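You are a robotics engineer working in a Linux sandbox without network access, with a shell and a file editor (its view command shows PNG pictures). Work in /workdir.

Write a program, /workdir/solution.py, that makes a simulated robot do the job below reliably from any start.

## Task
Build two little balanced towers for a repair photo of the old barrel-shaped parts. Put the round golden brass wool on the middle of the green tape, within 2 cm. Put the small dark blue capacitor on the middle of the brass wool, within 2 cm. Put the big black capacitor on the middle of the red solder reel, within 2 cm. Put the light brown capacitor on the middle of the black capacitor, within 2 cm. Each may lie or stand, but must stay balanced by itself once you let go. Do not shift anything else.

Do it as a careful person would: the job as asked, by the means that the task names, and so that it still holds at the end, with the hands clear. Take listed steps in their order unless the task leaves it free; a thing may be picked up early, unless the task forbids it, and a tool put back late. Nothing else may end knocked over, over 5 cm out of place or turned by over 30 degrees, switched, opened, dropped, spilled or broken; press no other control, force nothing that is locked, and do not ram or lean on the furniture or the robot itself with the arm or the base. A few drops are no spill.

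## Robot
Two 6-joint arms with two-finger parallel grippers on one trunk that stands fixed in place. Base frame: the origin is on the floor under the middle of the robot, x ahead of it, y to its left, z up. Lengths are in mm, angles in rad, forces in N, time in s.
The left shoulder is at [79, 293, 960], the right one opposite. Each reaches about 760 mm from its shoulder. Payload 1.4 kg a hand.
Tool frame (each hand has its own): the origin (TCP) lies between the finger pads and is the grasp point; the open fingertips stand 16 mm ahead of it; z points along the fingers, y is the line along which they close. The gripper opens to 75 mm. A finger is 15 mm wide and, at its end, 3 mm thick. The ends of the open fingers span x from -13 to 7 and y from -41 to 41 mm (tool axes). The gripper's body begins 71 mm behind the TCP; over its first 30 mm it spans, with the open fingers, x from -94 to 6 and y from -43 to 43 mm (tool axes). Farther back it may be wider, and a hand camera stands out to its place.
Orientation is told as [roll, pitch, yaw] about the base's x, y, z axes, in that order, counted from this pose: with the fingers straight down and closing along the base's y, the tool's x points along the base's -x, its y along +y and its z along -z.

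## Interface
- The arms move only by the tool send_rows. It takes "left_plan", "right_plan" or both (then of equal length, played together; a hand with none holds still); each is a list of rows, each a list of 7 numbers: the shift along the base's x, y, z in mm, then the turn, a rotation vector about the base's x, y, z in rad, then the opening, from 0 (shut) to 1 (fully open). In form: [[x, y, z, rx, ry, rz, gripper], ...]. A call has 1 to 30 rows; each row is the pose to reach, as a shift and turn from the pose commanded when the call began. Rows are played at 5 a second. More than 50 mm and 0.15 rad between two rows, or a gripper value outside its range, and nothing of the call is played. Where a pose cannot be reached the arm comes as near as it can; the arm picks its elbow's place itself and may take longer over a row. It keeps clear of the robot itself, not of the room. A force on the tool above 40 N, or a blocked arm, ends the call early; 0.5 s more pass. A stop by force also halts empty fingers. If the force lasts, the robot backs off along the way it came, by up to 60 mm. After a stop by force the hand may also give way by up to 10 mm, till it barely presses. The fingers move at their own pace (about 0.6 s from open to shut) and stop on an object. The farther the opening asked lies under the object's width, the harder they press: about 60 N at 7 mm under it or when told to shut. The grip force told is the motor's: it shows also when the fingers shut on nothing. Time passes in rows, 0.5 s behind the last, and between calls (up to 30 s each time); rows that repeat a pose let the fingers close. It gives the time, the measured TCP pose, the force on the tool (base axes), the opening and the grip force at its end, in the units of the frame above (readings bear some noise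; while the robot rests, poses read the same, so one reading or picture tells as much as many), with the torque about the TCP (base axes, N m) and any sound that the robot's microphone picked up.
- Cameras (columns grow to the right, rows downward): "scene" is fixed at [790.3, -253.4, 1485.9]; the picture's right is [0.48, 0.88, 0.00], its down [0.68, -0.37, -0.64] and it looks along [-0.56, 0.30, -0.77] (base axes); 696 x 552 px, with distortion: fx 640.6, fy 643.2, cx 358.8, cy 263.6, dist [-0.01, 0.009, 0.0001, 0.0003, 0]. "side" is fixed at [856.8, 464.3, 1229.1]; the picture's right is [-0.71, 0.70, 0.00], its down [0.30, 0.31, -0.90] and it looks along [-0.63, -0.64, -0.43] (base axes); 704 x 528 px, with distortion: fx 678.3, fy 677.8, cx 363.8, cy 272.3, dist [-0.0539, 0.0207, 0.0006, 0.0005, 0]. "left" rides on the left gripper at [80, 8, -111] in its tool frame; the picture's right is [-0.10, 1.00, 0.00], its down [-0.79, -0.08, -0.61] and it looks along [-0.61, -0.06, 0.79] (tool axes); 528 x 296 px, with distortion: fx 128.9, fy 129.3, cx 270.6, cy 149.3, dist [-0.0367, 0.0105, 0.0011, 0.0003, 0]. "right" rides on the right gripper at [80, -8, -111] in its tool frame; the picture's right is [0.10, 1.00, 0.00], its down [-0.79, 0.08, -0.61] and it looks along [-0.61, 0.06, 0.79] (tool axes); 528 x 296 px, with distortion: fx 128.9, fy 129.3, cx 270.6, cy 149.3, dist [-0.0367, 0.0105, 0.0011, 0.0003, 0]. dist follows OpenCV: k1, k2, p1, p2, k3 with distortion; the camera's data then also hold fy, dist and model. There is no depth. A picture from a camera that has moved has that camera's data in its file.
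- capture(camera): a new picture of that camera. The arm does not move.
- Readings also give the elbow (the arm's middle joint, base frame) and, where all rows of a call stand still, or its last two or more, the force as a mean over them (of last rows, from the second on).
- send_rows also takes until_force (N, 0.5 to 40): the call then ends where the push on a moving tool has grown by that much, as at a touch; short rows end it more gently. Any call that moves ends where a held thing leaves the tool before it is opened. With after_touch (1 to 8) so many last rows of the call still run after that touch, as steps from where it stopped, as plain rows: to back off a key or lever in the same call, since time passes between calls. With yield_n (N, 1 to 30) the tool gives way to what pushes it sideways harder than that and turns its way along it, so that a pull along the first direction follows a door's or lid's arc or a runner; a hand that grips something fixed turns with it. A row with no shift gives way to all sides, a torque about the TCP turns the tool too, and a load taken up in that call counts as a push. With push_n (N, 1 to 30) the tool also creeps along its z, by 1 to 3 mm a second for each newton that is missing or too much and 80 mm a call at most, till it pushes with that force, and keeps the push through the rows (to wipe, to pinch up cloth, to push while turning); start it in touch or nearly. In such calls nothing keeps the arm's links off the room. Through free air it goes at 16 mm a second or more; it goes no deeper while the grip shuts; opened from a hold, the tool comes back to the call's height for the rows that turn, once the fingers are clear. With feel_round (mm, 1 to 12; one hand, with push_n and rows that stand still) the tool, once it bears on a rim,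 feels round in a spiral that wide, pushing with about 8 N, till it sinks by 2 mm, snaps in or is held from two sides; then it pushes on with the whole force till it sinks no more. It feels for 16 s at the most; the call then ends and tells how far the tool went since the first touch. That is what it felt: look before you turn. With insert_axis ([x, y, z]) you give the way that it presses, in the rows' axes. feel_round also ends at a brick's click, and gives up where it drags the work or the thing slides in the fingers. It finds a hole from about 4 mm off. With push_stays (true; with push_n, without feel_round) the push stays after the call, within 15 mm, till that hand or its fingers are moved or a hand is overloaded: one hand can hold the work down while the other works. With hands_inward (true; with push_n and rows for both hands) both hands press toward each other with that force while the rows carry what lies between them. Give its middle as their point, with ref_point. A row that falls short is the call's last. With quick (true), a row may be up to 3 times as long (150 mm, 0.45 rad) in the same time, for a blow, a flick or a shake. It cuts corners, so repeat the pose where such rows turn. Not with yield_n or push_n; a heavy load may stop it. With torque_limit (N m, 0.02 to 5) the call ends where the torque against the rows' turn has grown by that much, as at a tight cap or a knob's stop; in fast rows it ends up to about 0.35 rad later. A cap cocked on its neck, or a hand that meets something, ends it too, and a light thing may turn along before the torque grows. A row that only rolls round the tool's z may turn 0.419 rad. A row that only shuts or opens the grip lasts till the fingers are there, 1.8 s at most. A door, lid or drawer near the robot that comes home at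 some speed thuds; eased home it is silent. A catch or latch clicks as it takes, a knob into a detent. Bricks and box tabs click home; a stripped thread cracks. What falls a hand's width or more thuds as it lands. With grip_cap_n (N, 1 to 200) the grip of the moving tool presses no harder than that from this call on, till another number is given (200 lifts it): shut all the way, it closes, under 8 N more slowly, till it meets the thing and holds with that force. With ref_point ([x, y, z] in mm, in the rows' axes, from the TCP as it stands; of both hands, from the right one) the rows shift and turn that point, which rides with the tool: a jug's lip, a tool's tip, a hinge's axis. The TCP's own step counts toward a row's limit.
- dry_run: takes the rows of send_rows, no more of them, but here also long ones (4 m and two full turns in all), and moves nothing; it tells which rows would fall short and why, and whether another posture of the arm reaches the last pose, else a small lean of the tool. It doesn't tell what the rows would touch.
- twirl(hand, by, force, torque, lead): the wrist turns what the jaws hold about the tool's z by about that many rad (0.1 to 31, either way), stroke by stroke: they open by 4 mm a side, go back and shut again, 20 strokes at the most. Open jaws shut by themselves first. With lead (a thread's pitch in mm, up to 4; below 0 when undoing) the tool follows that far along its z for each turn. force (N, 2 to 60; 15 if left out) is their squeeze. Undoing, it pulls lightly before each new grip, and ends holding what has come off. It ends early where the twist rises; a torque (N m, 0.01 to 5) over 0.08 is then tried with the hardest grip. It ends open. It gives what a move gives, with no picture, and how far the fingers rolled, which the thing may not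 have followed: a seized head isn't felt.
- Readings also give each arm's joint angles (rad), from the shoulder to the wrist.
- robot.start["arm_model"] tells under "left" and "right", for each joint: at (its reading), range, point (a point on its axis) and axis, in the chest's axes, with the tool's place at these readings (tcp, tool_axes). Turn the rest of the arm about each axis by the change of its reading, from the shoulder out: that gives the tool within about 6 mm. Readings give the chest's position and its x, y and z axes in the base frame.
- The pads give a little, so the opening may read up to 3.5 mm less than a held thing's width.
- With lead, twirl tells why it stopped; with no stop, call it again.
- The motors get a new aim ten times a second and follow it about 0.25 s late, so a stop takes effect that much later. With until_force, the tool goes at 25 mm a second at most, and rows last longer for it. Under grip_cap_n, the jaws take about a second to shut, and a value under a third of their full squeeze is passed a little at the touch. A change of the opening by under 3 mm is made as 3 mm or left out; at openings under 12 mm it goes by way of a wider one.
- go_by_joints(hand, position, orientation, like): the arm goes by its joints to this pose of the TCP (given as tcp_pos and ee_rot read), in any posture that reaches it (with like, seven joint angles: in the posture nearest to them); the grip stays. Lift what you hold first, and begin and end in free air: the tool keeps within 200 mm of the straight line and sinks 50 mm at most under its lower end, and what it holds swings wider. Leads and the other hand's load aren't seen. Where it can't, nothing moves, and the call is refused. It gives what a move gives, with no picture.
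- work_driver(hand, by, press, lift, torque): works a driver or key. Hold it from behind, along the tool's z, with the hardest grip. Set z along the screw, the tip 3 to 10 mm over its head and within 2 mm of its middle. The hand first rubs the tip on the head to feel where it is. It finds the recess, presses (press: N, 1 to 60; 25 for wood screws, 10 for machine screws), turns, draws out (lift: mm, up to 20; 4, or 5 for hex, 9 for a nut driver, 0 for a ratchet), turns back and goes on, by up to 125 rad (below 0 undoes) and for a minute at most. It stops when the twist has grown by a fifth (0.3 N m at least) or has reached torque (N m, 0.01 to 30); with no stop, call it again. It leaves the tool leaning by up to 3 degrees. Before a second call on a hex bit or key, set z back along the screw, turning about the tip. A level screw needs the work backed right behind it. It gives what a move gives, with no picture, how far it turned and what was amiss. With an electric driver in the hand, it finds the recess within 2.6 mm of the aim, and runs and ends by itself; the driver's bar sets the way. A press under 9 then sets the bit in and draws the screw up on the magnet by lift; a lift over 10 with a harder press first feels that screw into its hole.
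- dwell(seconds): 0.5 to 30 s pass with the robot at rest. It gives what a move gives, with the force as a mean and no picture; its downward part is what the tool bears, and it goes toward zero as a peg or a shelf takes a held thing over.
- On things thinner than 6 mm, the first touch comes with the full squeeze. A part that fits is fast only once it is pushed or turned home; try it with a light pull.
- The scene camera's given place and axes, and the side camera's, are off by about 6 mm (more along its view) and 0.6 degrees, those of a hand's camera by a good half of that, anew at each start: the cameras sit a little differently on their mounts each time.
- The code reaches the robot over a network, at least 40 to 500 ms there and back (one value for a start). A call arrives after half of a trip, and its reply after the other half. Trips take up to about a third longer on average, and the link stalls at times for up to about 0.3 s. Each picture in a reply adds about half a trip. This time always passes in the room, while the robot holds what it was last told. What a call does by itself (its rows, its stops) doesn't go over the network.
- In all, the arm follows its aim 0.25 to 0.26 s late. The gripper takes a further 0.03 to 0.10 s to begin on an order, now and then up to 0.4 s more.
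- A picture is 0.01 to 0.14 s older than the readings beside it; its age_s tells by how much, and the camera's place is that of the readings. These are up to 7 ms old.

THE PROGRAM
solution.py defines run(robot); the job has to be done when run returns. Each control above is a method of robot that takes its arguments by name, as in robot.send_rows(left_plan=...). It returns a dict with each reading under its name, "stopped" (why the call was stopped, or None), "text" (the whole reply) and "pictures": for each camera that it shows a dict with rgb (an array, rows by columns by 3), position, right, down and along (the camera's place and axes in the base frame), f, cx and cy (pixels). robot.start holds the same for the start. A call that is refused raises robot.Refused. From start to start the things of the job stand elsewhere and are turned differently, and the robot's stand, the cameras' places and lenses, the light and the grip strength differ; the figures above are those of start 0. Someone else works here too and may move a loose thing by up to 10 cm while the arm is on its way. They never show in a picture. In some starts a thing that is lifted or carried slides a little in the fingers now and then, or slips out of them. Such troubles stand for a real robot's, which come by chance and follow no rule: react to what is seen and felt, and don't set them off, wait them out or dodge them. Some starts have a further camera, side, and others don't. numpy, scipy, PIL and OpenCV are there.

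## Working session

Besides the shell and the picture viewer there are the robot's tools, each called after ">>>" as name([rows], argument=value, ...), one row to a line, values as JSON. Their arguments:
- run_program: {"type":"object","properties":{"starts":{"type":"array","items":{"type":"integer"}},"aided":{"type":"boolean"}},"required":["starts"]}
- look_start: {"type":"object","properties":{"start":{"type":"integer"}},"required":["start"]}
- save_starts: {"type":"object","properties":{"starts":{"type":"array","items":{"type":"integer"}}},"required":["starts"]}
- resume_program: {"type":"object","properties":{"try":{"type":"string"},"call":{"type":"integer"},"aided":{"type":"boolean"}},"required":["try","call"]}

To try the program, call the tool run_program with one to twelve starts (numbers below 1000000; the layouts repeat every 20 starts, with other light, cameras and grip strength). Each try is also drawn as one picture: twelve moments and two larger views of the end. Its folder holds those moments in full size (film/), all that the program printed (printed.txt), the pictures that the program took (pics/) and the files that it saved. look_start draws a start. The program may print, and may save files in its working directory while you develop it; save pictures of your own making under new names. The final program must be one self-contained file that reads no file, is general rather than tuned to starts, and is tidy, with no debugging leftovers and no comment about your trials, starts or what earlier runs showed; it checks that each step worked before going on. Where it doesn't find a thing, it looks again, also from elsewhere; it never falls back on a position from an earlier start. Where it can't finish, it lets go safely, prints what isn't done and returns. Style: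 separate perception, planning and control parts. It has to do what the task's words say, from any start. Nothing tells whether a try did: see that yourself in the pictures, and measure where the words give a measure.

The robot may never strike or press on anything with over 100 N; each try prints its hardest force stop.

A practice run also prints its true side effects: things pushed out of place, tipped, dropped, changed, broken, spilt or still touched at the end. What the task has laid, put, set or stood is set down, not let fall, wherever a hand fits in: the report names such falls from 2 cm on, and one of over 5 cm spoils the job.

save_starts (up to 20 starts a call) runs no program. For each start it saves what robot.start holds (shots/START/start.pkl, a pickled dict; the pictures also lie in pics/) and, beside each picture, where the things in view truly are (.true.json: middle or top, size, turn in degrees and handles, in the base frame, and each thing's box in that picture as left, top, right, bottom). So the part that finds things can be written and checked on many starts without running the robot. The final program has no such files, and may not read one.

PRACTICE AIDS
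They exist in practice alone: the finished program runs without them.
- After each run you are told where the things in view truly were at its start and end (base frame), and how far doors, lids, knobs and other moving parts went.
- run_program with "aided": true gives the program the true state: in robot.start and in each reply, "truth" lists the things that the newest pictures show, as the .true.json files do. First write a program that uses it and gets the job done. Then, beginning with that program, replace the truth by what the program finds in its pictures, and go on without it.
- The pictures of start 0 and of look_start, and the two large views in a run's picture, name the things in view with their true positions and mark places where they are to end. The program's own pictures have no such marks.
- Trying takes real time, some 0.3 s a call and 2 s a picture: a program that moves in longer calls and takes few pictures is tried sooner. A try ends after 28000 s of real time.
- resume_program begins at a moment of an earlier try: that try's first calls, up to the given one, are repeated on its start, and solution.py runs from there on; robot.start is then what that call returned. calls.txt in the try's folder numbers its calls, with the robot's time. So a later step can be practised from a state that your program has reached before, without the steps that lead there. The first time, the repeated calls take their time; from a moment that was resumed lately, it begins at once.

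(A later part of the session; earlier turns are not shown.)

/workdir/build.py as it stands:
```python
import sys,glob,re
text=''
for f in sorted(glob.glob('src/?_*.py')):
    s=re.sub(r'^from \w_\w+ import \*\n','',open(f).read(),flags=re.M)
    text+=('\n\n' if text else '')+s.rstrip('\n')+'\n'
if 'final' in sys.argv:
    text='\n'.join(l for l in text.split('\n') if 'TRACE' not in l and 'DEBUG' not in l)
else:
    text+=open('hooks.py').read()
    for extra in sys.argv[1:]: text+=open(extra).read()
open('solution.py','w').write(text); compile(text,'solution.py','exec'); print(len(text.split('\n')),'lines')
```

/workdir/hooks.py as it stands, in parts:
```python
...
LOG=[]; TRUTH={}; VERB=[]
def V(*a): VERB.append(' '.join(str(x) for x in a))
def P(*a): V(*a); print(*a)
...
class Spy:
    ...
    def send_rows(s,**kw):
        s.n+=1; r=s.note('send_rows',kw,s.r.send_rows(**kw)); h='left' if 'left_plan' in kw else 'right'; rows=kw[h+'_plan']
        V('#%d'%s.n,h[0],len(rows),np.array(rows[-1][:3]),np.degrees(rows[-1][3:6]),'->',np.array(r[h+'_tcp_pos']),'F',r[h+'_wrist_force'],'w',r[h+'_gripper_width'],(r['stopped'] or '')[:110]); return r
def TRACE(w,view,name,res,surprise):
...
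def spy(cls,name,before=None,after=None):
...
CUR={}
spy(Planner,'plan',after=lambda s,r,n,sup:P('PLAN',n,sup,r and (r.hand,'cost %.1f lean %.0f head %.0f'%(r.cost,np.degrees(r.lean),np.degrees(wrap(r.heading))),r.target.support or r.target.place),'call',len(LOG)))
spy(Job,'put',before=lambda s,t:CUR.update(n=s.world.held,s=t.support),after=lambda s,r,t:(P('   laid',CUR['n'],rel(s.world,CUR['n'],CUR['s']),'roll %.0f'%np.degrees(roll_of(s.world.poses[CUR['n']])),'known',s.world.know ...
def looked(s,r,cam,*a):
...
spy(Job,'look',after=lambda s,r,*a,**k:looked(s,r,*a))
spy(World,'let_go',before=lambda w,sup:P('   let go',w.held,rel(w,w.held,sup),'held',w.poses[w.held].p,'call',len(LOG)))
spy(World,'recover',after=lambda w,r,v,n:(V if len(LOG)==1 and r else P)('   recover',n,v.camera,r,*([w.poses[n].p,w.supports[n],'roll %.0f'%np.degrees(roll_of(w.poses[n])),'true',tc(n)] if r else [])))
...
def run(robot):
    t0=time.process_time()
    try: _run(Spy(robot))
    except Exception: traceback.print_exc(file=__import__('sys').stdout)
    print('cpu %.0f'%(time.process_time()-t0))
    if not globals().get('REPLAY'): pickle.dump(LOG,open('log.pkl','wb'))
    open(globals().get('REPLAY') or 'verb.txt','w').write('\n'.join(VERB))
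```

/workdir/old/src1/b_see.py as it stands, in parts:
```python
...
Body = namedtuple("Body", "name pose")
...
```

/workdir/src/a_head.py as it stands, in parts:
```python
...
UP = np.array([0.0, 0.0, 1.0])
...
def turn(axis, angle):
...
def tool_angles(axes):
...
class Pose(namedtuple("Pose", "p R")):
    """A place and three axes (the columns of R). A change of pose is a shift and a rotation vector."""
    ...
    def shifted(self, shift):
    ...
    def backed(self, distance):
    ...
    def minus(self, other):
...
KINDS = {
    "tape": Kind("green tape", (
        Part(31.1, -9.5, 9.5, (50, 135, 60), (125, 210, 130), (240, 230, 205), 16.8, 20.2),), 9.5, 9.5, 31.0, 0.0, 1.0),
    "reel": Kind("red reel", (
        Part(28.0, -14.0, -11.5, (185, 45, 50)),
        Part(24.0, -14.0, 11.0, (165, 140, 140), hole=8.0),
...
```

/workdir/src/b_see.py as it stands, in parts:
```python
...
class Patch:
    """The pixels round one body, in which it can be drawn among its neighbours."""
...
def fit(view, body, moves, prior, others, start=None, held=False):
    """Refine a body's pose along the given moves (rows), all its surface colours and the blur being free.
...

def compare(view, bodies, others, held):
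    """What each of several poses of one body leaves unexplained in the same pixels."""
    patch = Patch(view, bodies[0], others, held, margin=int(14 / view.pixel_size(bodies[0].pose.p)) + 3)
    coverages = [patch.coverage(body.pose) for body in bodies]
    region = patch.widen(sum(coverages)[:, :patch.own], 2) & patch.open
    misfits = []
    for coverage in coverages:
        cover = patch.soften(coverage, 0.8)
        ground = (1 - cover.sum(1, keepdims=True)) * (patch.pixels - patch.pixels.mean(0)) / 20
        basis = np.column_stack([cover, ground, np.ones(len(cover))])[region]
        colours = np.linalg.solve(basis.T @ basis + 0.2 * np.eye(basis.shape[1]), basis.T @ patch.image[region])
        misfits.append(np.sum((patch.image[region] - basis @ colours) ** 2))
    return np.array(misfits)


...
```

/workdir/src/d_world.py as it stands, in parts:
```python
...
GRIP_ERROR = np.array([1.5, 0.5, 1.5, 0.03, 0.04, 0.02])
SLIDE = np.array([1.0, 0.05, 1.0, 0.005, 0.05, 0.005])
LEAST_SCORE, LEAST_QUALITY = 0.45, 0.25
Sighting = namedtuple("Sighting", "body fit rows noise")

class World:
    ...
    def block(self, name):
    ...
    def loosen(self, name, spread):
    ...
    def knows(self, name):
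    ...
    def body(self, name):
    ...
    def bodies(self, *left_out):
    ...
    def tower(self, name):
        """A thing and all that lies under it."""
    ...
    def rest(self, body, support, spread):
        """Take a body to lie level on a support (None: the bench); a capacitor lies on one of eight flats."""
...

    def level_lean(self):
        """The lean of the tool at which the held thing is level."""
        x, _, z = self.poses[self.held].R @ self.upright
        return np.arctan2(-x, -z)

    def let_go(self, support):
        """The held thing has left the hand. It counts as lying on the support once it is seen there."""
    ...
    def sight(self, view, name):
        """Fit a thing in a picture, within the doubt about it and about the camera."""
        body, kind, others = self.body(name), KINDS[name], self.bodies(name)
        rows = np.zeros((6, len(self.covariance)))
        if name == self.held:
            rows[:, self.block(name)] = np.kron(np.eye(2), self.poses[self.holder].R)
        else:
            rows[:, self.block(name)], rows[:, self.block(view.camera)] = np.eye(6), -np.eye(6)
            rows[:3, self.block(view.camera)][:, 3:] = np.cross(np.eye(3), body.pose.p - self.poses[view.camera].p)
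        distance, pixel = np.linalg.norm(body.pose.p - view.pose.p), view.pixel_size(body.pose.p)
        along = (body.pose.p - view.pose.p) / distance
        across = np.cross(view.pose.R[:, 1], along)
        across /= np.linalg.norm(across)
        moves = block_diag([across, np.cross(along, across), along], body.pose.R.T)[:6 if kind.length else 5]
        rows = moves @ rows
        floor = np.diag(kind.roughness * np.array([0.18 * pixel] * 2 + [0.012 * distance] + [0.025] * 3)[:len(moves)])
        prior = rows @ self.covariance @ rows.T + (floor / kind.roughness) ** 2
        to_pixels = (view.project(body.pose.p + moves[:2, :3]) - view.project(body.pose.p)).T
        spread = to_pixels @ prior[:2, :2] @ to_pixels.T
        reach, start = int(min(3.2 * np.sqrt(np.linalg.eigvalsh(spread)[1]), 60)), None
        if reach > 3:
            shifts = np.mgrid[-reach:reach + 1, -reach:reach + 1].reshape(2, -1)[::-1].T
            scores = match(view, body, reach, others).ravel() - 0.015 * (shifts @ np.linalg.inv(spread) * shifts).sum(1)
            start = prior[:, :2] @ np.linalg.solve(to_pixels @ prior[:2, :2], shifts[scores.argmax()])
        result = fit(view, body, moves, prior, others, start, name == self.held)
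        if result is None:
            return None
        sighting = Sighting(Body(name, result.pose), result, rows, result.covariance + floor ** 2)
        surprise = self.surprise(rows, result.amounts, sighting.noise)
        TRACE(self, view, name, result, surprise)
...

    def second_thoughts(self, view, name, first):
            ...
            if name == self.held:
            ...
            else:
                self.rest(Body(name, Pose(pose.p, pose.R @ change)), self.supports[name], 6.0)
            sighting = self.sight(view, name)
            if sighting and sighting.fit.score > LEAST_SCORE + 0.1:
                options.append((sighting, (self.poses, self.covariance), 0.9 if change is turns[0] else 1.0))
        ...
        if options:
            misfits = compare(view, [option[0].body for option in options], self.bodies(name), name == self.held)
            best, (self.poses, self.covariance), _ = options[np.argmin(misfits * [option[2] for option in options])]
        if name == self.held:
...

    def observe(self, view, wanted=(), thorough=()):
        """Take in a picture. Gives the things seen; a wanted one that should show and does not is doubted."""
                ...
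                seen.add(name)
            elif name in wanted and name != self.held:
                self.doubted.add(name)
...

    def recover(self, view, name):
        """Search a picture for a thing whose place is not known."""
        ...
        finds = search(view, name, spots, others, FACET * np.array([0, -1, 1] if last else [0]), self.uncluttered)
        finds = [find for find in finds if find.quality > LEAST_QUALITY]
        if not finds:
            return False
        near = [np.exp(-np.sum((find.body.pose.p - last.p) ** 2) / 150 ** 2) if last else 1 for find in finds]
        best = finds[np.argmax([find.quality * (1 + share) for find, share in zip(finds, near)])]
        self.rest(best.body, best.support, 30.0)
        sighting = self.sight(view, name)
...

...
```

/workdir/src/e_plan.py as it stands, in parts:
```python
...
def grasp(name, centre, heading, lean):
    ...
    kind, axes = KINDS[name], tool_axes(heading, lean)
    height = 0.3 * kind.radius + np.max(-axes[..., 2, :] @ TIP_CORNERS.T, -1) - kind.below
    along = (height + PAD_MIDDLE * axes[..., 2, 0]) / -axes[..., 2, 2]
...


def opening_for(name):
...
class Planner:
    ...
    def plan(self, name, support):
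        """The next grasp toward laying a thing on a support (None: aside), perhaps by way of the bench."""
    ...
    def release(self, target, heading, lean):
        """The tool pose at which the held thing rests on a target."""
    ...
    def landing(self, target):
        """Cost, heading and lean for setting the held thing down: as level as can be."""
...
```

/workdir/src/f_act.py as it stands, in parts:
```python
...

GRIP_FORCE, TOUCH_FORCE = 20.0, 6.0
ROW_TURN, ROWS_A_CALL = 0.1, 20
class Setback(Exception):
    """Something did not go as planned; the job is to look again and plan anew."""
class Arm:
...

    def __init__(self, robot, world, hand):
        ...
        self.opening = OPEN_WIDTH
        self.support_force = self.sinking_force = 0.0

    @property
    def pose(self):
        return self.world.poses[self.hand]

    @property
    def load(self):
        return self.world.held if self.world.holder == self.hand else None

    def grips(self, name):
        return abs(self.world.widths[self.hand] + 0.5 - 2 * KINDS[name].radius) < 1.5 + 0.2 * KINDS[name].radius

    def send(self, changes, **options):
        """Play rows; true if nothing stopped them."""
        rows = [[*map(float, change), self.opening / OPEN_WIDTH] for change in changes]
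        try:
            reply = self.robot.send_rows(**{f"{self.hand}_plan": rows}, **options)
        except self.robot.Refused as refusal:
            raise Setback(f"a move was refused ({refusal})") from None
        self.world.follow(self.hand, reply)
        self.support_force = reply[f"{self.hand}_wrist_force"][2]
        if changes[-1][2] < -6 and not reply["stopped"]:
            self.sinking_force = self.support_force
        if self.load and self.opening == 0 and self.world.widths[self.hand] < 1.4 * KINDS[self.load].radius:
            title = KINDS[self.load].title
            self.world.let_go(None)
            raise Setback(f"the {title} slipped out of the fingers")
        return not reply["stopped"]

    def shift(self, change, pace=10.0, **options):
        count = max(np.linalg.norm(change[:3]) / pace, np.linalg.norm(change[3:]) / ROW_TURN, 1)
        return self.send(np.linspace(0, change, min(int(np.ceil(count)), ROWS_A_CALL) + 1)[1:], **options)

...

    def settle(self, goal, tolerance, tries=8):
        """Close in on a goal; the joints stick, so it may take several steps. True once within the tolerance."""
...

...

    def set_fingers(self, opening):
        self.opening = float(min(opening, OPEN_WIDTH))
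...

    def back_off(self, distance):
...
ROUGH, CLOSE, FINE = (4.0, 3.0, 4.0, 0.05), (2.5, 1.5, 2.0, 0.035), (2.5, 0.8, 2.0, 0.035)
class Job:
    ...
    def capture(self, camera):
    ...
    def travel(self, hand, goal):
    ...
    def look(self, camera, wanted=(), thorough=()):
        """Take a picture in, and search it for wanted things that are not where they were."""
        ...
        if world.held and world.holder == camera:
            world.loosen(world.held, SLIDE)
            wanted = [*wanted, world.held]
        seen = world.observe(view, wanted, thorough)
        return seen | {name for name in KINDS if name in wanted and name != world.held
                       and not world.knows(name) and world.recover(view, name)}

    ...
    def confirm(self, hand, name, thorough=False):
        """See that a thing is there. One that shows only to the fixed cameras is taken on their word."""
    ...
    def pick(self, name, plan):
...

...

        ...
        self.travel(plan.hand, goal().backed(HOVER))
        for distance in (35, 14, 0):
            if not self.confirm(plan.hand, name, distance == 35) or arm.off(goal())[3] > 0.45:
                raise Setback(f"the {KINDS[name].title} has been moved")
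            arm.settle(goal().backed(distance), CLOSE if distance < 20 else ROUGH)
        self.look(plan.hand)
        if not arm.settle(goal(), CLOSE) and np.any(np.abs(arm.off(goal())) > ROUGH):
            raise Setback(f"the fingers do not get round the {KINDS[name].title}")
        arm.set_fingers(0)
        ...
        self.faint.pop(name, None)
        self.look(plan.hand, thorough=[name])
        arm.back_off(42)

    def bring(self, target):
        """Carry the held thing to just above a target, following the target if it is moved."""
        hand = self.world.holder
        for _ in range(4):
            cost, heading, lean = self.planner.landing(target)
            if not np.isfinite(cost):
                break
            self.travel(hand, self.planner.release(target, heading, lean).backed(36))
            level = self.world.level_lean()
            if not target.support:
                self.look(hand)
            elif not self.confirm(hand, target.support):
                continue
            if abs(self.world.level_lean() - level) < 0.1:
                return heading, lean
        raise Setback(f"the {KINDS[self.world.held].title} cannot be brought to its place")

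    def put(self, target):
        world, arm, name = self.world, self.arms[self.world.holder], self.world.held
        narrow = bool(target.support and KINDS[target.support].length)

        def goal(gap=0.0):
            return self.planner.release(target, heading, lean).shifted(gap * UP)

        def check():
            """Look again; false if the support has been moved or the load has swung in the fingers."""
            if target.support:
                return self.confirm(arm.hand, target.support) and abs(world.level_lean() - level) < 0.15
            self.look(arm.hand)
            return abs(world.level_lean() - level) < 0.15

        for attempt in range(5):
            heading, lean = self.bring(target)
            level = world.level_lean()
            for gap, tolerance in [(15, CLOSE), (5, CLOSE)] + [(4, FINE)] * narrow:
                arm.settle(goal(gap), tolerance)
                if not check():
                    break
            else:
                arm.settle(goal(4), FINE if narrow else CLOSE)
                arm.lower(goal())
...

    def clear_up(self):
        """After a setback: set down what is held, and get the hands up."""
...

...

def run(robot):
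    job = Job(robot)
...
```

```bash
cd /workdir && cat > crop.py <<'E'
import sys,cv2,glob,numpy as np
run=sys.argv[1]; ims=[]
for c in sys.argv[2:]:
    f=glob.glob(f'{run}/pics/{int(c)+1:03d}_*.png')[0]; im=cv2.imread(f)
    im=im[60:240,170:370]; im=(255*(im/255.)**0.7).astype(np.uint8)
    im=cv2.resize(im,None,fx=2.4,fy=2.4,interpolation=cv2.INTER_CUBIC); cv2.putText(im,c,(5,20),0,0.7,(0,255,255),2); ims.append(im)
while len(ims)%3: ims.append(ims[0]*0)
cv2.imwrite('v/m.png',np.vstack([np.hstack(ims[i:i+3]) for i in range(0,len(ims),3)]))
E
python3 crop.py runs/010_start1 464 470 487 498 501 504; sed -n '905,931p' runs/010_start1/verb.txt | sed 's/stopped in row \([0-9]*\).*/STOP\1/' | grep -v "^      \(tape\|wool\|blue\)" | cut -c1-190
```

```text
#451 l 4 [ -2.4 -15.2 -36.2] [-1.8  0.5 -0.2] -> [ 333.4 -113.6  849.1] F [0.0, 0.6, 0.3] w 35.6 STOP1
#452 l 4 [ -2.6 -14.8 -36.2] [-1.8  0.5 -0.1] -> [ 333.8 -121.3  830.4] F [0.3, -0.3, -1.2] w 35.6 STOP4
#453 l 2 [ -3.   -7.1 -17.5] [-0.  0. -0.] -> [ 333.3 -124.6  827.7] F [-0.1, 0.1, -0.5] w 35.6 STOP2
#454 l 2 [ -2.5  -3.8 -14.8] [-0.  0. -0.] -> [ 332.9 -125.   827.2] F [0.1, 0.9, -1.4] w 35.6 STOP1
#455 l 2 [ -2.1  -3.4 -14.3] [-0.  0. -0.] -> [ 333.8 -128.9  821.9] F [1.1, -0.1, 2.0] w 35.6 
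#456 l 1 [-2.9 -0.3 -9. ] [ 0.  0. -0.] -> [ 331.8 -129.6  812.7] F [1.4, -0.1, 1.8] w 35.6 
#457 capture left
      brown sc 0.71 sur  6.8 nz  5.2 [-2.2  2.8 -7.9] [-0.4 -0.8  1. ] sd [0.2 0.3 3.6]
   seen ['brown'] err [ 5.8  6.7 -4.9  2.6 -0.3 -1.1] 
#458 l 1 [-3.1 -3.2 -8.6] [0. 0. 0.] -> [ 327.4 -133.3  803.2] F [0.8, -0.9, 2.2] w 35.6 
#459 capture left
      brown sc 0.62 sur  5.6 nz  4.6 [-0.5  0.4  8.9] [0.3 4.9 2.6] sd [0.2 0.2 3.6]
   seen ['brown'] err [ 6.1  8.  -4.   3.  -0.3 -1.2] 
#460 l 3 [0. 0. 0.] [0. 0. 0.] -> [ 328.4 -133.4  802.6] F [-1.1, 2.1, 1.8] w 17.5 
#461 capture left
      brown sc 0.21 sur  9.5 nz  5.5 [ 0.   1.  13.6] [-0.2  3.9  6.6] sd [0.3 0.4 4.4]
      brown sc 0.39 sur 12.0 nz  8.3 [ -1.6 -11.3  10.1] [ -1.6 -13.9  15.3] sd [0.3 0.3 9.7]
      brown sc 0.33 sur  7.3 nz  8.3 [ -1.6 -11.5   7.8] [10.9 -8.8 -3.5] sd [0.3 0.3 8.7]
      brown sc 0.33 sur  7.9 nz  8.4 [ -1.5 -11.4   3. ] [ -8.1 -12.   -8.3] sd [0.3 0.3 8.4]
      brown sc 0.70 sur  7.6 nz  8.3 [ -1.3 -11.6  -4.9] [ 2.9 14.9  9.1] sd [ 0.3  0.3 10.2]
   seen ['brown'] err [ 6.1  8.  -4.   3.  -0.3 -1.2] held [ 8.9 -0.3 16.7] lean 35 
#462 l 5 [-1.9 14.8 39.3] [0. 0. 0.] -> [ 322.4 -119.1  828.9] F [2.3, -3.2, -0.5] w 17.5 
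#463 l 13 [ 69.1 228.9  61.7] [-13.5  -8.3  54.3] -> [390.2 109.6 895.6] F [5.1, -3.8, 0.0] w 17.5 
#464 capture left
      reel  sc 0.69 sur 10.4 nz 14.5 [ 3.   0.8 -4.1] [-2.7 -4.5] sd [0.2 0.2 1.1]Traceback (most recent call last):
  File "/workdir/crop.py", line 4, in <module>
    f=glob.glob(f'{run}/pics/{int(c)+1:03d}_*.png')[0]; im=cv2.imread(f)
      ~~~~~~~~~~~~~~~~~~~~~~~~~~~~~~~~~~~~~~~~~~~~~^^^
IndexError: list index out of range
```

View /workdir/v/m.png

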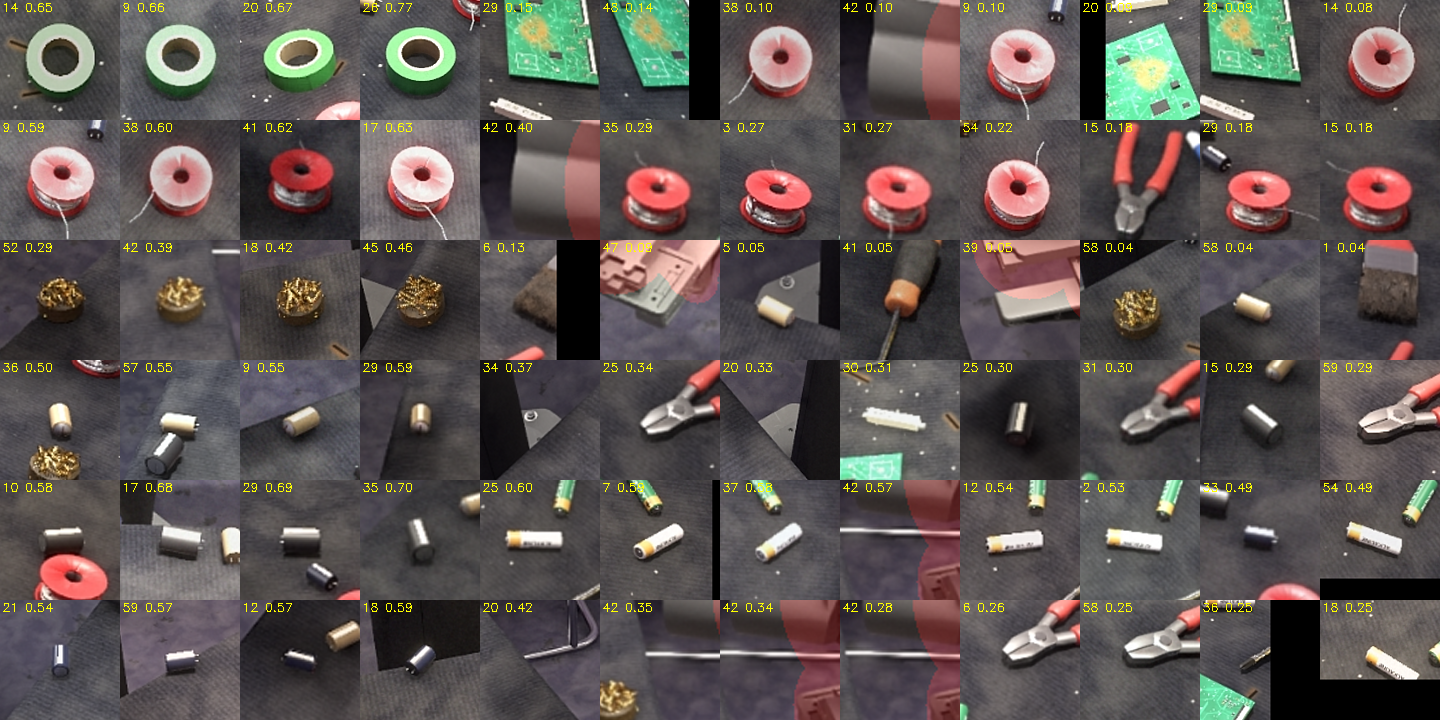

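```bash
cd /workdir && cat >> dev.py <<'E'
def picfiles(run):
    import os
    fs=sorted([f for f in glob.glob(f'{run}/pics/*.png') if not os.path.basename(f).startswith('000')],key=lambda f:int(os.path.basename(f).split('_')[0]))
    cs=[int(l.split()[0]) for l in open(f'{run}/calls.txt') if 'capture' in l]
    assert len(fs)==len(cs),(len(fs),len(cs))
    return dict(zip(cs,fs))
E
sed -i "s|^run=sys.argv\[1\]; ims=\[\]|from dev import picfiles\nrun=sys.argv[1]; ims=[]; PF=picfiles(run)|; s|f=glob.glob(f'{run}/pics/{int(c)+1:03d}_\*.png')\[0\]|f=PF[int(c)]|" crop.py && python3 crop.py runs/010_start1 457 459 461 464 470 487
```

```text
(no output)
```

View /workdir/v/m.png

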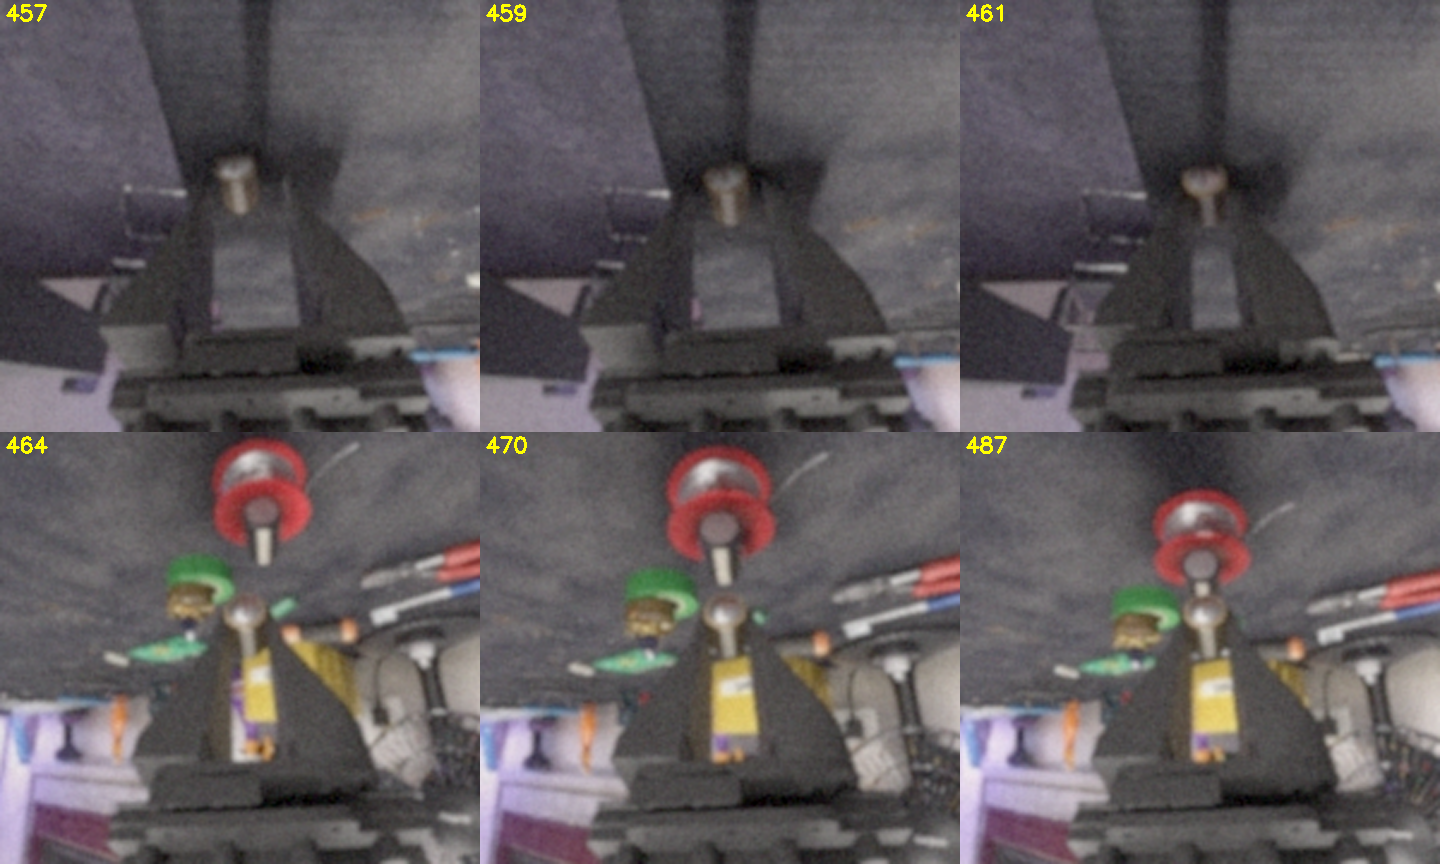

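```bash
cd /workdir
python3 - <<'E'
s=open('src/d_world.py').read()
s=s.replace('''SLIDE = np.array([1.0, 0.05, 1.0, 0.005, 0.05, 0.005])
LEAST_SCORE, LEAST_QUALITY = 0.45, 0.25
''','''LEAST_SCORE, LEAST_QUALITY = 0.35, 0.25
''')
s=s.replace('''    def level_lean(self):''','''    def allow_slide(self):
        """The held thing may have slid down between the pads."""
        down = np.append(-UP @ self.poses[self.holder].R * [1, 0, 1], np.zeros(3))
        self.covariance[self.block(self.held), self.block(self.held)] += np.outer(down, down)

    def level_lean(self):''')
s=s.replace('''        floor = np.diag(kind.roughness * np.array([0.18 * pixel] * 2 + [0.012 * distance] + [0.025] * 3)[:len(moves)])
        prior = rows @ self.covariance @ rows.T + (floor / kind.roughness) ** 2
''','''        # Shadows falsify a thing's apparent size and turn, most of all between the fingers.
        floor = np.array([0.18 * pixel] * 2 + [0.012 * distance] + [0.025] * 3)[:len(moves)]
        prior = rows @ self.covariance @ rows.T + np.diag(floor ** 2)
        floor *= kind.roughness * np.repeat([1, 8 if name == self.held else 2.5], [2, len(moves) - 2])
''')
s=s.replace("result.covariance + floor ** 2)","result.covariance + np.diag(floor ** 2))")
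s=s.replace('''            if name == self.held:
                self.poses[name] = Pose(pose.p, pose.R @ change)
                self.loosen(name, 5 * SLIDE)
            else:
                self.rest(Body(name, Pose(pose.p, pose.R @ change)), self.supports[name], 6.0)
''','''            self.rest(Body(name, Pose(pose.p, pose.R @ change)), self.supports[name], 6.0)
''')
s=s.replace('''self.bodies(name), name == self.held)
            best,''','''self.bodies(name))
            best,''')
s=s.replace('''        if name == self.held:
            self.upright = self.upright @ pose.R.T @ self.poses[name].R
''','')
s=s.replace("sighting.fit.score > LEAST_SCORE + 0.1","sighting.fit.score > LEAST_SCORE + 0.2")
s=s.replace("elif name in wanted and name != self.held:","elif name in wanted:")
s=s.replace('''        finds = [find for find in finds if find.quality > LEAST_QUALITY]
        if not finds:
            return False
        near = [np.exp(-np.sum((find.body.pose.p - last.p) ** 2) / 150 ** 2) if last else 1 for find in finds]
        best = finds[np.argmax([find.quality * (1 + share) for find, share in zip(finds, near)])]
''','''        ways = np.array([np.linalg.norm(find.body.pose.p - last.p) if last else 0.0 for find in finds])
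        leads = [find.quality for find in finds] - np.interp(ways, [110, 300], [LEAST_QUALITY, 0.65])
        if not np.any(leads > 0):
            return False
        best = finds[leads.argmax()]
''')
open('src/d_world.py','w').write(s)

s=open('src/b_see.py').read()
s=s.replace("def compare(view, bodies, others, held):","def compare(view, bodies, others):").replace("Patch(view, bodies[0], others, held, margin","Patch(view, bodies[0], others, margin")
open('src/b_see.py','w').write(s)

s=open('src/e_plan.py').read()
s=s.replace("height = 0.3 * kind.radius + np.max","height = (1.5 if kind.length else 6.0) + np.max")
open('src/e_plan.py','w').write(s)

s=open('src/f_act.py').read()
a=s.index("    def settle("); b=s.index("    def set_fingers(")
s=s[:a]+'''    @property
    def push(self):
        """How hard something bears the tool, beyond what the joints' friction makes of sinking."""
        return self.support_force - self.sinking_force

    def settle(self, goal, tolerance, tries=6):
        """Close in on a goal from above; the joints stick, so it may take several steps."""
        for _ in range(tries):
            error, off = goal.minus(self.pose), self.off(goal)
            if 0 < off[2] < 4 or (off[2] < 0 and self.push > TOUCH_FORCE):
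                off[2] = 0
            if np.all(np.abs(off) <= tolerance):
                break
            error[:3] = turn(UP, tool_angles(goal.R)[0]) @ (off * (np.abs(off) > 0.5 * np.array(tolerance)))[:3]
            error[3:] *= off[3] > 0.7 * tolerance[3]
            self.shift(error)

    def lower(self, goal):
        """Come down in small steps till the load bears lightly on what is under it; true once it does."""
        for _ in range(16):
            _, sideways, up, _ = self.off(goal)
            if self.push > (TOUCH_FORCE if up > -4 else 2 * TOUCH_FORCE):
                return True
            if up > 6:
                break
            across = goal.R[:, 1] * sideways * (abs(sideways) > 0.6 and up < -1.5)
            self.send([np.append(across - 2 * UP, np.zeros(3))] * 3)
        return False

'''+s[b:]
s=s.replace("GRIP_FORCE, TOUCH_FORCE = 20.0, 6.0","GRIP_FORCE, TOUCH_FORCE = 20.0, 2.0")
s=s.replace("self.support_force = self.sinking_force = 0.0","self.support_force, self.sinking_force = 0.0, 1.5")
s=s.replace('''        if changes[-1][2] < -6 and not reply["stopped"]:
            self.sinking_force = self.support_force
''','''        if changes[-1][2] < -8 and self.push < TOUCH_FORCE:
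            self.sinking_force += 0.3 * self.push
''')
s=s.replace('''            world.loosen(world.held, SLIDE)
            wanted = [*wanted, world.held]
''','''            world.allow_slide()
''')
s=s.replace('''        return seen | {name for name in KINDS if name in wanted and name != world.held
                       and not world.knows(name) and world.recover(view, name)}''','''        return seen | {name for name in KINDS if name in wanted and not world.knows(name) and world.recover(view, name)}''')
s=s.replace('''        for distance in (35, 14, 0):
            if not self.confirm(plan.hand, name, distance == 35) or arm.off(goal())[3] > 0.45:
                raise Setback(f"the {KINDS[name].title} has been moved")
            arm.settle(goal().backed(distance), CLOSE if distance < 20 else ROUGH)
        self.look(plan.hand)
        if not arm.settle(goal(), CLOSE) and np.any(np.abs(arm.off(goal())) > ROUGH):
''','''        if not self.confirm(plan.hand, name, thorough=True) or arm.off(goal())[3] > 0.45:
            raise Setback(f"the {KINDS[name].title} has been moved")
        for distance in (35, 14):
            arm.settle(goal().backed(distance), CLOSE if distance < 20 else ROUGH)
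            self.look(plan.hand)
        arm.settle(goal().backed(2), CLOSE)
        TRACE2(self, arm, goal)
        if np.any(np.abs(arm.off(goal())) > (6, 4, 6, 0.1)):
''')
s=s.replace("        self.look(plan.hand, thorough=[name])\n","        self.look(plan.hand)\n")
a=s.index("    def bring("); b=s.index("    def clear_up(")
s=s[:a]+'''    def bring(self, target):
        """Carry the held thing to just above a target, following the target if it is moved."""
        hand = self.world.holder
        for _ in range(4):
            cost, heading, lean = self.planner.landing(target)
            if not np.isfinite(cost):
                break
            self.travel(hand, self.planner.release(target, heading, lean).backed(36))
            if not target.support:
                self.look(hand)
            if not target.support or self.confirm(hand, self.world.tower(target.support)[-1]):
                return heading, lean
        raise Setback(f"the {KINDS[self.world.held].title} cannot be brought to its place")

    def put(self, target):
        world, arm, name = self.world, self.arms[self.world.holder], self.world.held
        narrow = bool(target.support and KINDS[target.support].length)

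        def goal(gap=0.0):
            return self.planner.release(target, heading, lean).shifted(gap * UP)

        for attempt in range(4):
            heading, lean = self.bring(target)
            for gap in (20, 8):
                arm.settle(goal(gap), CLOSE)
                self.look(arm.hand)
            arm.settle(goal(6), FINE if narrow else CLOSE)
            bears = arm.lower(goal())
            self.look(arm.hand)
            if bears and np.all(np.abs(arm.off(goal())[:3]) < (7, 1.8 + 0.3 * attempt if narrow else 6, 9)):
                break
            arm.back_off(25)
        else:
            raise Setback(f"the {KINDS[name].title} does not come to rest in its place")
        arm.set_fingers(opening_for(name))
        world.let_go(target.support)
        arm.back_off(45)
        world.observe(self.capture(arm.hand), [name], [name])

'''+s[b:]
open('src/f_act.py','w').write(s)

s=open('hooks.py').read()
s=s.replace("CUR={}\n",'''CUR={}; EV=[]; DEPTH=[0]
def record(name):
    f=getattr(World,name)
    def g(w,*a,**k):
        if not DEPTH[0]:
            b=[(x.camera if isinstance(x,View) else None if isinstance(x,dict) else list(x) if isinstance(x,set) else x) for x in a]
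            EV.append((name,b,len(LOG)-1,{h:tuple(m) for h,m in w.mounts.items()} if name=='view' else None))
        DEPTH[0]+=1
        try: return f(w,*a,**k)
        finally: DEPTH[0]-=1
    setattr(World,name,g)
for _n in 'follow take let_go allow_slide view observe recover map_clutter'.split(): record(_n)
def TRACE2(job,arm,goal):
    if not globals().get('TOUCH'): return
    job.look(arm.hand); o=arm.off(goal()); ok=arm.lower(goal()); P('   touch',ok,'before',o[:3],'after',arm.off(goal())[:3],'call',len(LOG))
''')
s=s.replace("pickle.dump(LOG,open('log.pkl','wb'))","pickle.dump((LOG,EV),open('log.pkl','wb'))")
s=s.replace("(r['stopped'] or '')[:110]","(r['stopped'] or '')[:60]")
open('hooks.py','w').write(s)
E
echo "TOUCH=True" > x_touch.py; python3 build.py x_touch.py
```

```text
1502 lines
```

>>> run_program(starts=[1,2,3], aided=true)

```text
start 1: the program ran to its end; ended at 228 s after 160 calls; force stops 0; side effects: none; picture: runs/011_start1/film.png
truly, at the start (base frame, mm): brass wool middle [512.0, -114.0, 794.0], turned -55.0 degrees; insulating tape middle [478.0, 3.0, 789.0], turned 26.0 degrees; dark blue capacitor middle [315.0, -26.0, 788.0], turned -61.0 degrees; big black capacitor middle [326.0, 73.0, 791.0], turned 178.0 degrees; reel of solder wire middle [418.0, 121.0, 794.0], turned 56.0 degrees; bulged brown capacitor middle [334.0, -127.0, 789.0], turned 95.0 degrees; pliers middle [597.0, 211.0, 788.0], turned -106.0 degrees; green penlight cell middle [590.0, 30.0, 787.0], turned -66.0 degrees; cement resistor middle [600.0, -320.0, 784.0], turned -20.0 degrees; white penlight cell middle [598.0, -32.0, 787.0], turned -138.0 degrees; soldering iron cord middle [663.0, -471.0, 786.0]; test socket switch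 middle [320.0, -800.0, 690.0], turned to 12.0 degrees (shut -12.0, open 12.0); flux brush middle [685.0, 200.0, 788.0], turned -77.0 degrees; spare cord plug middle [475.0, -804.0, 787.0], turned -90.0 degrees
truly, at the end (base frame, mm): brass wool middle [481.0, 6.0, 813.0], turned -33.0 degrees; insulating tape middle [478.0, 3.0, 789.0], turned 26.0 degrees; dark blue capacitor middle [484.0, 5.0, 836.0], turned -30.0 degrees; big black capacitor middle [416.0, 110.0, 819.0], turned 150.0 degrees; reel of solder wire middle [418.0, 121.0, 794.0], turned 56.0 degrees; bulged brown capacitor middle [413.0, 111.0, 839.0], turned 150.0 degrees; dusting brush middle [587.0, 440.0, 788.0], turned -89.0 degrees; sponge middle [560.0, 640.0, 796.0]; cement resistor middle [600.0, -320.0, 784.0], turned -20.0 degrees; pliers middle [597.0, 211.0, 788.0], turned -106.0 degrees
truly, parts that move: test socket switch turns from -12 (shut) to 12 (open) degrees: 12 at the start, 12 to 12 on the way, 12 at the end; desk fan speed dial turns from 0 (shut) to 120 (open) degrees: 0 at the start, 0 to 0 on the way, 0 at the end; desk fan vanes turns from 0 (shut) to 180 (open) degrees: 0 at the start, 0 to 0 on the way, 0 at the end
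PLAN wool tape ('right', 'cost 0.1 lean 20 head 20', 'tape') call 6
   touch True before [ 2.5  0.2 -1.7] after [ 0.1 -0.1  1.5] call 22
   let go wool est [ 3.3  0.6 -0.4] true [ 4.2  0.4 -0.3] tilt 0 held [-2.8  0.   8.5] call 41
   laid wool est [ 4.7 -1.   0.1] true [ 4.2  0.3 -0.3] tilt 0 roll -11 known True
PLAN blue wool ('left', 'cost 0.1 lean 20 head -61', 'wool') call 46
   touch True before [-1.1 -0.3 -2.4] after [-2.2  0.3  1.6] call 63
   let go blue est [ 4.5  0.7 -0.6] true [4.8 0.7 0.3] tilt 0 held [4.5 0.8 9.4] call 87
   laid blue est [4.3 1.5 0.2] true [4.8 0.6 0.3] tilt 0 roll 0 known True
PLAN black reel ('left', 'cost 0.2 lean 15 head -1', 'reel') call 92
   touch True before [ 0.1  0.  -2.5] after [-0.4  0.  -0.8] call 101
   let go black est [-0.1  0.6 -0. ] true [-5.   0.5  0. ] tilt 0 held [ 0.8  0.4 11.2] call 120
   laid black est [-1.8  1.2 -0.5] true [-5.   0.5 -0. ] tilt 0 roll -0 known True
PLAN brown black ('left', 'cost 0.1 lean 20 head -84', 'black') call 125
   touch True before [ 1.6  0.8 -2.4] after [-2.4 -0.6  3.5] call 139
   let go brown est [-0.2  0.2  2.2] true [-1.1 -0.6  0. ] tilt 0 held [1.1 0.6 7.7] call 156
   laid brown est [0.3 1.  0.3] true [-1.1 -0.6  0. ] tilt 0 roll 0 known True
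Done: the brass wool on the middle of the green tape.
Done: the dark blue capacitor on the middle of the brass wool.
Done: the big black capacitor on the middle of the red reel.
Done: the light brown capacitor on the middle of the big black capacitor.
cpu 47

start 2: the program ran to its end; ended at 267 s after 208 calls; force stops 0; side effects: none; picture: runs/011_start2/film.png
truly, at the start (base frame, mm): brass wool middle [446.0, -199.0, 794.0], turned -176.0 degrees; insulating tape middle [560.0, -183.0, 789.0], turned -94.0 degrees; dark blue capacitor middle [540.0, 80.0, 788.0], turned 51.0 degrees; big black capacitor middle [512.0, 147.0, 791.0], turned 12.0 degrees; reel of solder wire middle [590.0, 166.0, 794.0], turned 173.0 degrees; bulged brown capacitor middle [417.0, 167.0, 789.0], turned 169.0 degrees; test socket switch middle [420.0, -750.0, 690.0], turned to 12.0 degrees (shut -12.0, open 12.0); green penlight cell middle [690.0, 80.0, 787.0], turned -66.0 degrees
truly, at the end (base frame, mm): brass wool middle [446.0, -199.0, 794.0], turned -176.0 degrees; insulating tape middle [560.0, -183.0, 789.0], turned -94.0 degrees; dark blue capacitor middle [540.0, 80.0, 788.0], turned 51.0 degrees; big black capacitor middle [605.0, 175.0, 819.0], turned -10.0 degrees; reel of solder wire middle [590.0, 167.0, 794.0], turned 174.0 degrees; bulged brown capacitor middle [608.0, 175.0, 839.0], turned 170.0 degrees
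truly, parts that move: test socket switch turns from -12 (shut) to 12 (open) degrees: 12 at the start, 12 to 12 on the way, 12 at the end; desk fan speed dial turns from 0 (shut) to 120 (open) degrees: 0 at the start, 0 to 0 on the way, 0 at the end; top drawer chest drawer slides from 0 (shut) to 315 (open) mm: 0 at the start, 0 to 0 on the way, 0 at the end; desk fan vanes turns from 0 (shut) to 180 (open) degrees: 0 at the start, 0 to 0 on the way, 0 at the end
PLAN wool tape ('right', 'cost 0.1 lean 15 head 20', 'tape') call 6
   touch False before [ 0.6  0.  -1.4] after [0.3 0.  6.3] call 19
Setback: the fingers do not get round the brass wool.
PLAN wool tape ('right', 'cost 0.1 lean 20 head 20', 'tape') call 23
   touch False before [ 1.6  0.2 -2.3] after [-2.5  1.1  6.4] call 38
Setback: the fingers do not get round the brass wool.
PLAN wool tape ('right', 'cost 0.1 lean 20 head 20', 'tape') call 42
   touch True before [ 2.7  0.7 -0.7] after [-1.4  0.7  6.1] call 56
Setback: the fingers do not get round the brass wool.
PLAN wool tape ('right', 'cost 0.1 lean 20 head 20', 'tape') call 60
   touch False before [ 2.7 -0.9 -2.2] after [-2.2 -0.3  6.1] call 75
Setback: the fingers do not get round the brass wool.
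PLAN wool tape ('right', 'cost 0.1 lean 20 head 20', 'tape') call 79
   touch False before [-1.1  0.1 -0.1] after [-3.5 -0.   6.1] call 92
Setback: the fingers do not get round the brass wool.
PLAN wool tape ('right', 'cost 0.1 lean 20 head 20', 'tape') call 96
   touch False before [ 2.8  0.3 -0.2] after [-1.5  0.3  6. ] call 109
Setback: the fingers do not get round the brass wool.
PLAN wool tape ('right', 'cost 0.1 lean 20 head 20', 'tape') call 113
   touch False before [ 1.7  0.6 -1.7] after [-3.3  0.1  6. ] call 126
Setback: the fingers do not get round the brass wool.
PLAN black reel ('left', 'cost 0.7 lean 25 head 13', 'reel') call 130
   touch True before [ 0.6 -0.6 -2.7] after [-2.8  1.7  1.5] call 144
   let go black est [ 3.6 -0.6 -0.8] true [3.5 1.1 0. ] tilt 0 held [2.7 0.6 5.9] call 165
   laid black est [ 2.   4.  -0.4] true [3.4 2.  0. ] tilt 0 roll 0 known True
PLAN brown black ('left', 'cost 0.6 lean 30 head -10', 'black') call 170
   touch True before [ 2.5  1.  -1.8] after [-0.1  0.8  2.4] call 184
   let go brown est [ 3.5  0.4 -1.8] true [1.  0.5 0. ] tilt 0 held [0.6 0.3 8.5] call 204
   laid brown est [3.6 1.4 0.4] true [ 1.   0.5 -0. ] tilt 0 roll 0 known True
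NOT DONE: the brass wool on the middle of the green tape.
NOT DONE: the dark blue capacitor on the middle of the brass wool.
Done: the big black capacitor on the middle of the red reel.
Done: the light brown capacitor on the middle of the big black capacitor.
cpu 44

start 3: the program ran to its end; ended at 242 s after 178 calls; force stops 0; side effects: none; picture: runs/011_start3/film.png
truly, at the start (base frame, mm): brass wool middle [476.0, -113.0, 794.0], turned -115.0 degrees; insulating tape middle [506.0, -23.0, 789.0], turned -44.0 degrees; dark blue capacitor middle [453.0, 177.0, 788.0], turned 31.0 degrees; big black capacitor middle [405.0, 46.0, 791.0], turned -5.0 degrees; reel of solder wire middle [558.0, 155.0, 794.0], turned 83.0 degrees; bulged brown capacitor middle [397.0, 117.0, 789.0], turned 59.0 degrees; test socket switch middle [370.0, -700.0, 690.0], turned to 12.0 degrees (shut -12.0, open 12.0); green penlight cell middle [640.0, 130.0, 787.0], turned -66.0 degrees; spare cord plug middle [525.0, -704.0, 787.0], turned -90.0 degrees; brass spring middle [407.0, -802.0, 805.0], turned 118.0 degrees; white penlight cell middle [648.0, 68.0, 787.0], turned -138.0 degrees; rosin stick middle [436.0, -799.0, 808.0], turned -92.0 degrees; black parts tin middle [442.0, -801.0, 791.0], turned -90.0 degrees; pliers middle [647.0, 311.0, 788.0], turned -106.0 degrees
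truly, at the end (base frame, mm): brass wool middle [510.0, -19.0, 813.0], turned -105.0 degrees; insulating tape middle [506.0, -22.0, 789.0], turned -44.0 degrees; dark blue capacitor middle [510.0, -20.0, 836.0], turned -41.0 degrees; big black capacitor middle [568.0, 145.0, 819.0], turned -20.0 degrees; reel of solder wire middle [558.0, 155.0, 794.0], turned 83.0 degrees; bulged brown capacitor middle [573.0, 143.0, 839.0], turned -21.0 degrees; spare cord plug middle [525.0, -704.0, 787.0], turned -90.0 degrees; dusting brush middle [637.0, 540.0, 788.0], turned -89.0 degrees; brass spring middle [407.0, -802.0, 805.0], turned 118.0 degrees; rosin stick middle [436.0, -799.0, 808.0], turned -92.0 degrees; pliers middle [647.0, 311.0, 788.0], turned -106.0 degrees
truly, parts that move: test socket switch turns from -12 (shut) to 12 (open) degrees: 12 at the start, 12 to 12 on the way, 12 at the end; soldering station switch turns from -12 (shut) to 12 (open) degrees: -12 at the start, -12 to -12 on the way, -12 at the end; desk fan speed dial turns from 0 (shut) to 120 (open) degrees: 0 at the start, 0 to 0 on the way, 0 at the end; desk fan vanes turns from 0 (shut) to 180 (open) degrees: 0 at the start, 0 to 0 on the way, 0 at the end
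PLAN wool tape ('right', 'cost 0.1 lean 20 head 20', 'tape') call 6
   touch True before [ 1.1 -0.9 -3.6] after [-4.4 -1.   5.9] call 22
   let go wool est [ 4.9  0.2 -2.8] true [ 4.6  1.9 -0.3] tilt 0 held [ 2.6 -0.4  6.9] call 44
   laid wool est [5.8 1.6 0. ] true [ 4.6  1.9 -0.3] tilt 0 roll -77 known True
PLAN blue wool ('left', 'cost 0.6 lean 25 head 30', 'wool') call 49
   touch True before [ 2.9  0.8 -1.1] after [2.1 1.5 0.7] call 62
   let go blue est [-0.3 -0.7 -5.2] true [ 2.3 -0.8  0.3] tilt 0 held [-1.8  0.5 12.5] call 81
   laid blue est [ 0.8  0.4 -0.1] true [ 2.4 -0.8  0.3] tilt 0 roll 0 known True
PLAN black reel ('left', 'cost 0.7 lean 20 head -4', 'reel') call 86
   touch True before [-0.2  0.8 -2.7] after [-2.3  0.5  0.7] call 103
   let go black est [3.6 1.5 0.5] true [4.2 2.2 0. ] tilt 0 held [1.1 0.4 6.5] call 127
   laid black est [ 2.3  2.5 -0.2] true [4.2 2.2 0. ] tilt 0 roll 0 known True
PLAN brown black ('left', 'cost 0.6 lean 25 head 59', 'black') call 132
   touch True before [ 1.1  1.3 -2.4] after [ 0.5  0.5 -0.6] call 144
   let go brown est [ 6.3 -0.1 -0.8] true [ 3.4 -0.2 -0. ] tilt 0 held [-1.1  0.  11.8] call 174
   laid brown est [3.7 0.3 0.3] true [ 3.4 -0.1  0. ] tilt 0 roll 0 known True
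Done: the brass wool on the middle of the green tape.
Done: the dark blue capacitor on the middle of the brass wool.
Done: the big black capacitor on the middle of the red reel.
Done: the light brown capacitor on the middle of the big black capacitor.
cpu 54
```

```bash
cd /workdir && python3 - <<'E'
s=open('src/f_act.py').read()
s=s.replace('''        arm.settle(goal().backed(2), CLOSE)
        TRACE2(self, arm, goal)
        if np.any(np.abs(arm.off(goal())) > (6, 4, 6, 0.1)):
''','''        arm.settle(goal().backed(2), CLOSE)
        if KINDS[name].length:
            arm.lower(goal())
        TRACE2(self, arm, goal)
        if np.any(np.abs(arm.off(goal())) > (8, 5, 8, 0.1)):
''')
open('src/f_act.py','w').write(s)
s=open('hooks.py').read()
a=s.index("def TRACE2"); b=s.index("spy(Planner,'plan'")
s=s[:a]+"def TRACE2(job,arm,goal): V('   grasp off',arm.off(goal())[:3],'push %.1f'%arm.push)\n"+s[b:]
s=s.replace("after=lambda s,r,t:(P('   laid'","after=lambda s,r,t:(V('   laid'").replace("after=lambda s,r,n,sup:P('PLAN'","after=lambda s,r,n,sup:V('PLAN'")
s=s.replace("before=lambda w,sup:P('   let go'","before=lambda w,sup:(V if sup else P)('   let go'")
s=s.replace("    print('cpu %.0f'%(time.process_time()-t0))\n","    V('cpu %.0f'%(time.process_time()-t0))\n")
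s=s.replace("def run(robot):","""_print=print
def print(*a,**k):
    if a and str(a[0]).startswith(('Setback','NOT DONE')): V(*a)
    if not (a and str(a[0]).startswith('Done')): _print(*a,**k)
def run(robot):""")
open('hooks.py','w').write(s)
E
python3 build.py
cat > summ.sh <<'E'
#!/bin/bash
for d in runs/$1_*; do echo "== $d"; grep -E "^(PLAN|Setback|NOT DONE|cpu|   let go|   laid|   recover)" $d/verb.txt | grep -v "${2:-XXXX}" | tail -n +7 | cut -c1-150; done
E
chmod +x summ.sh
```

```text
1505 lines
```

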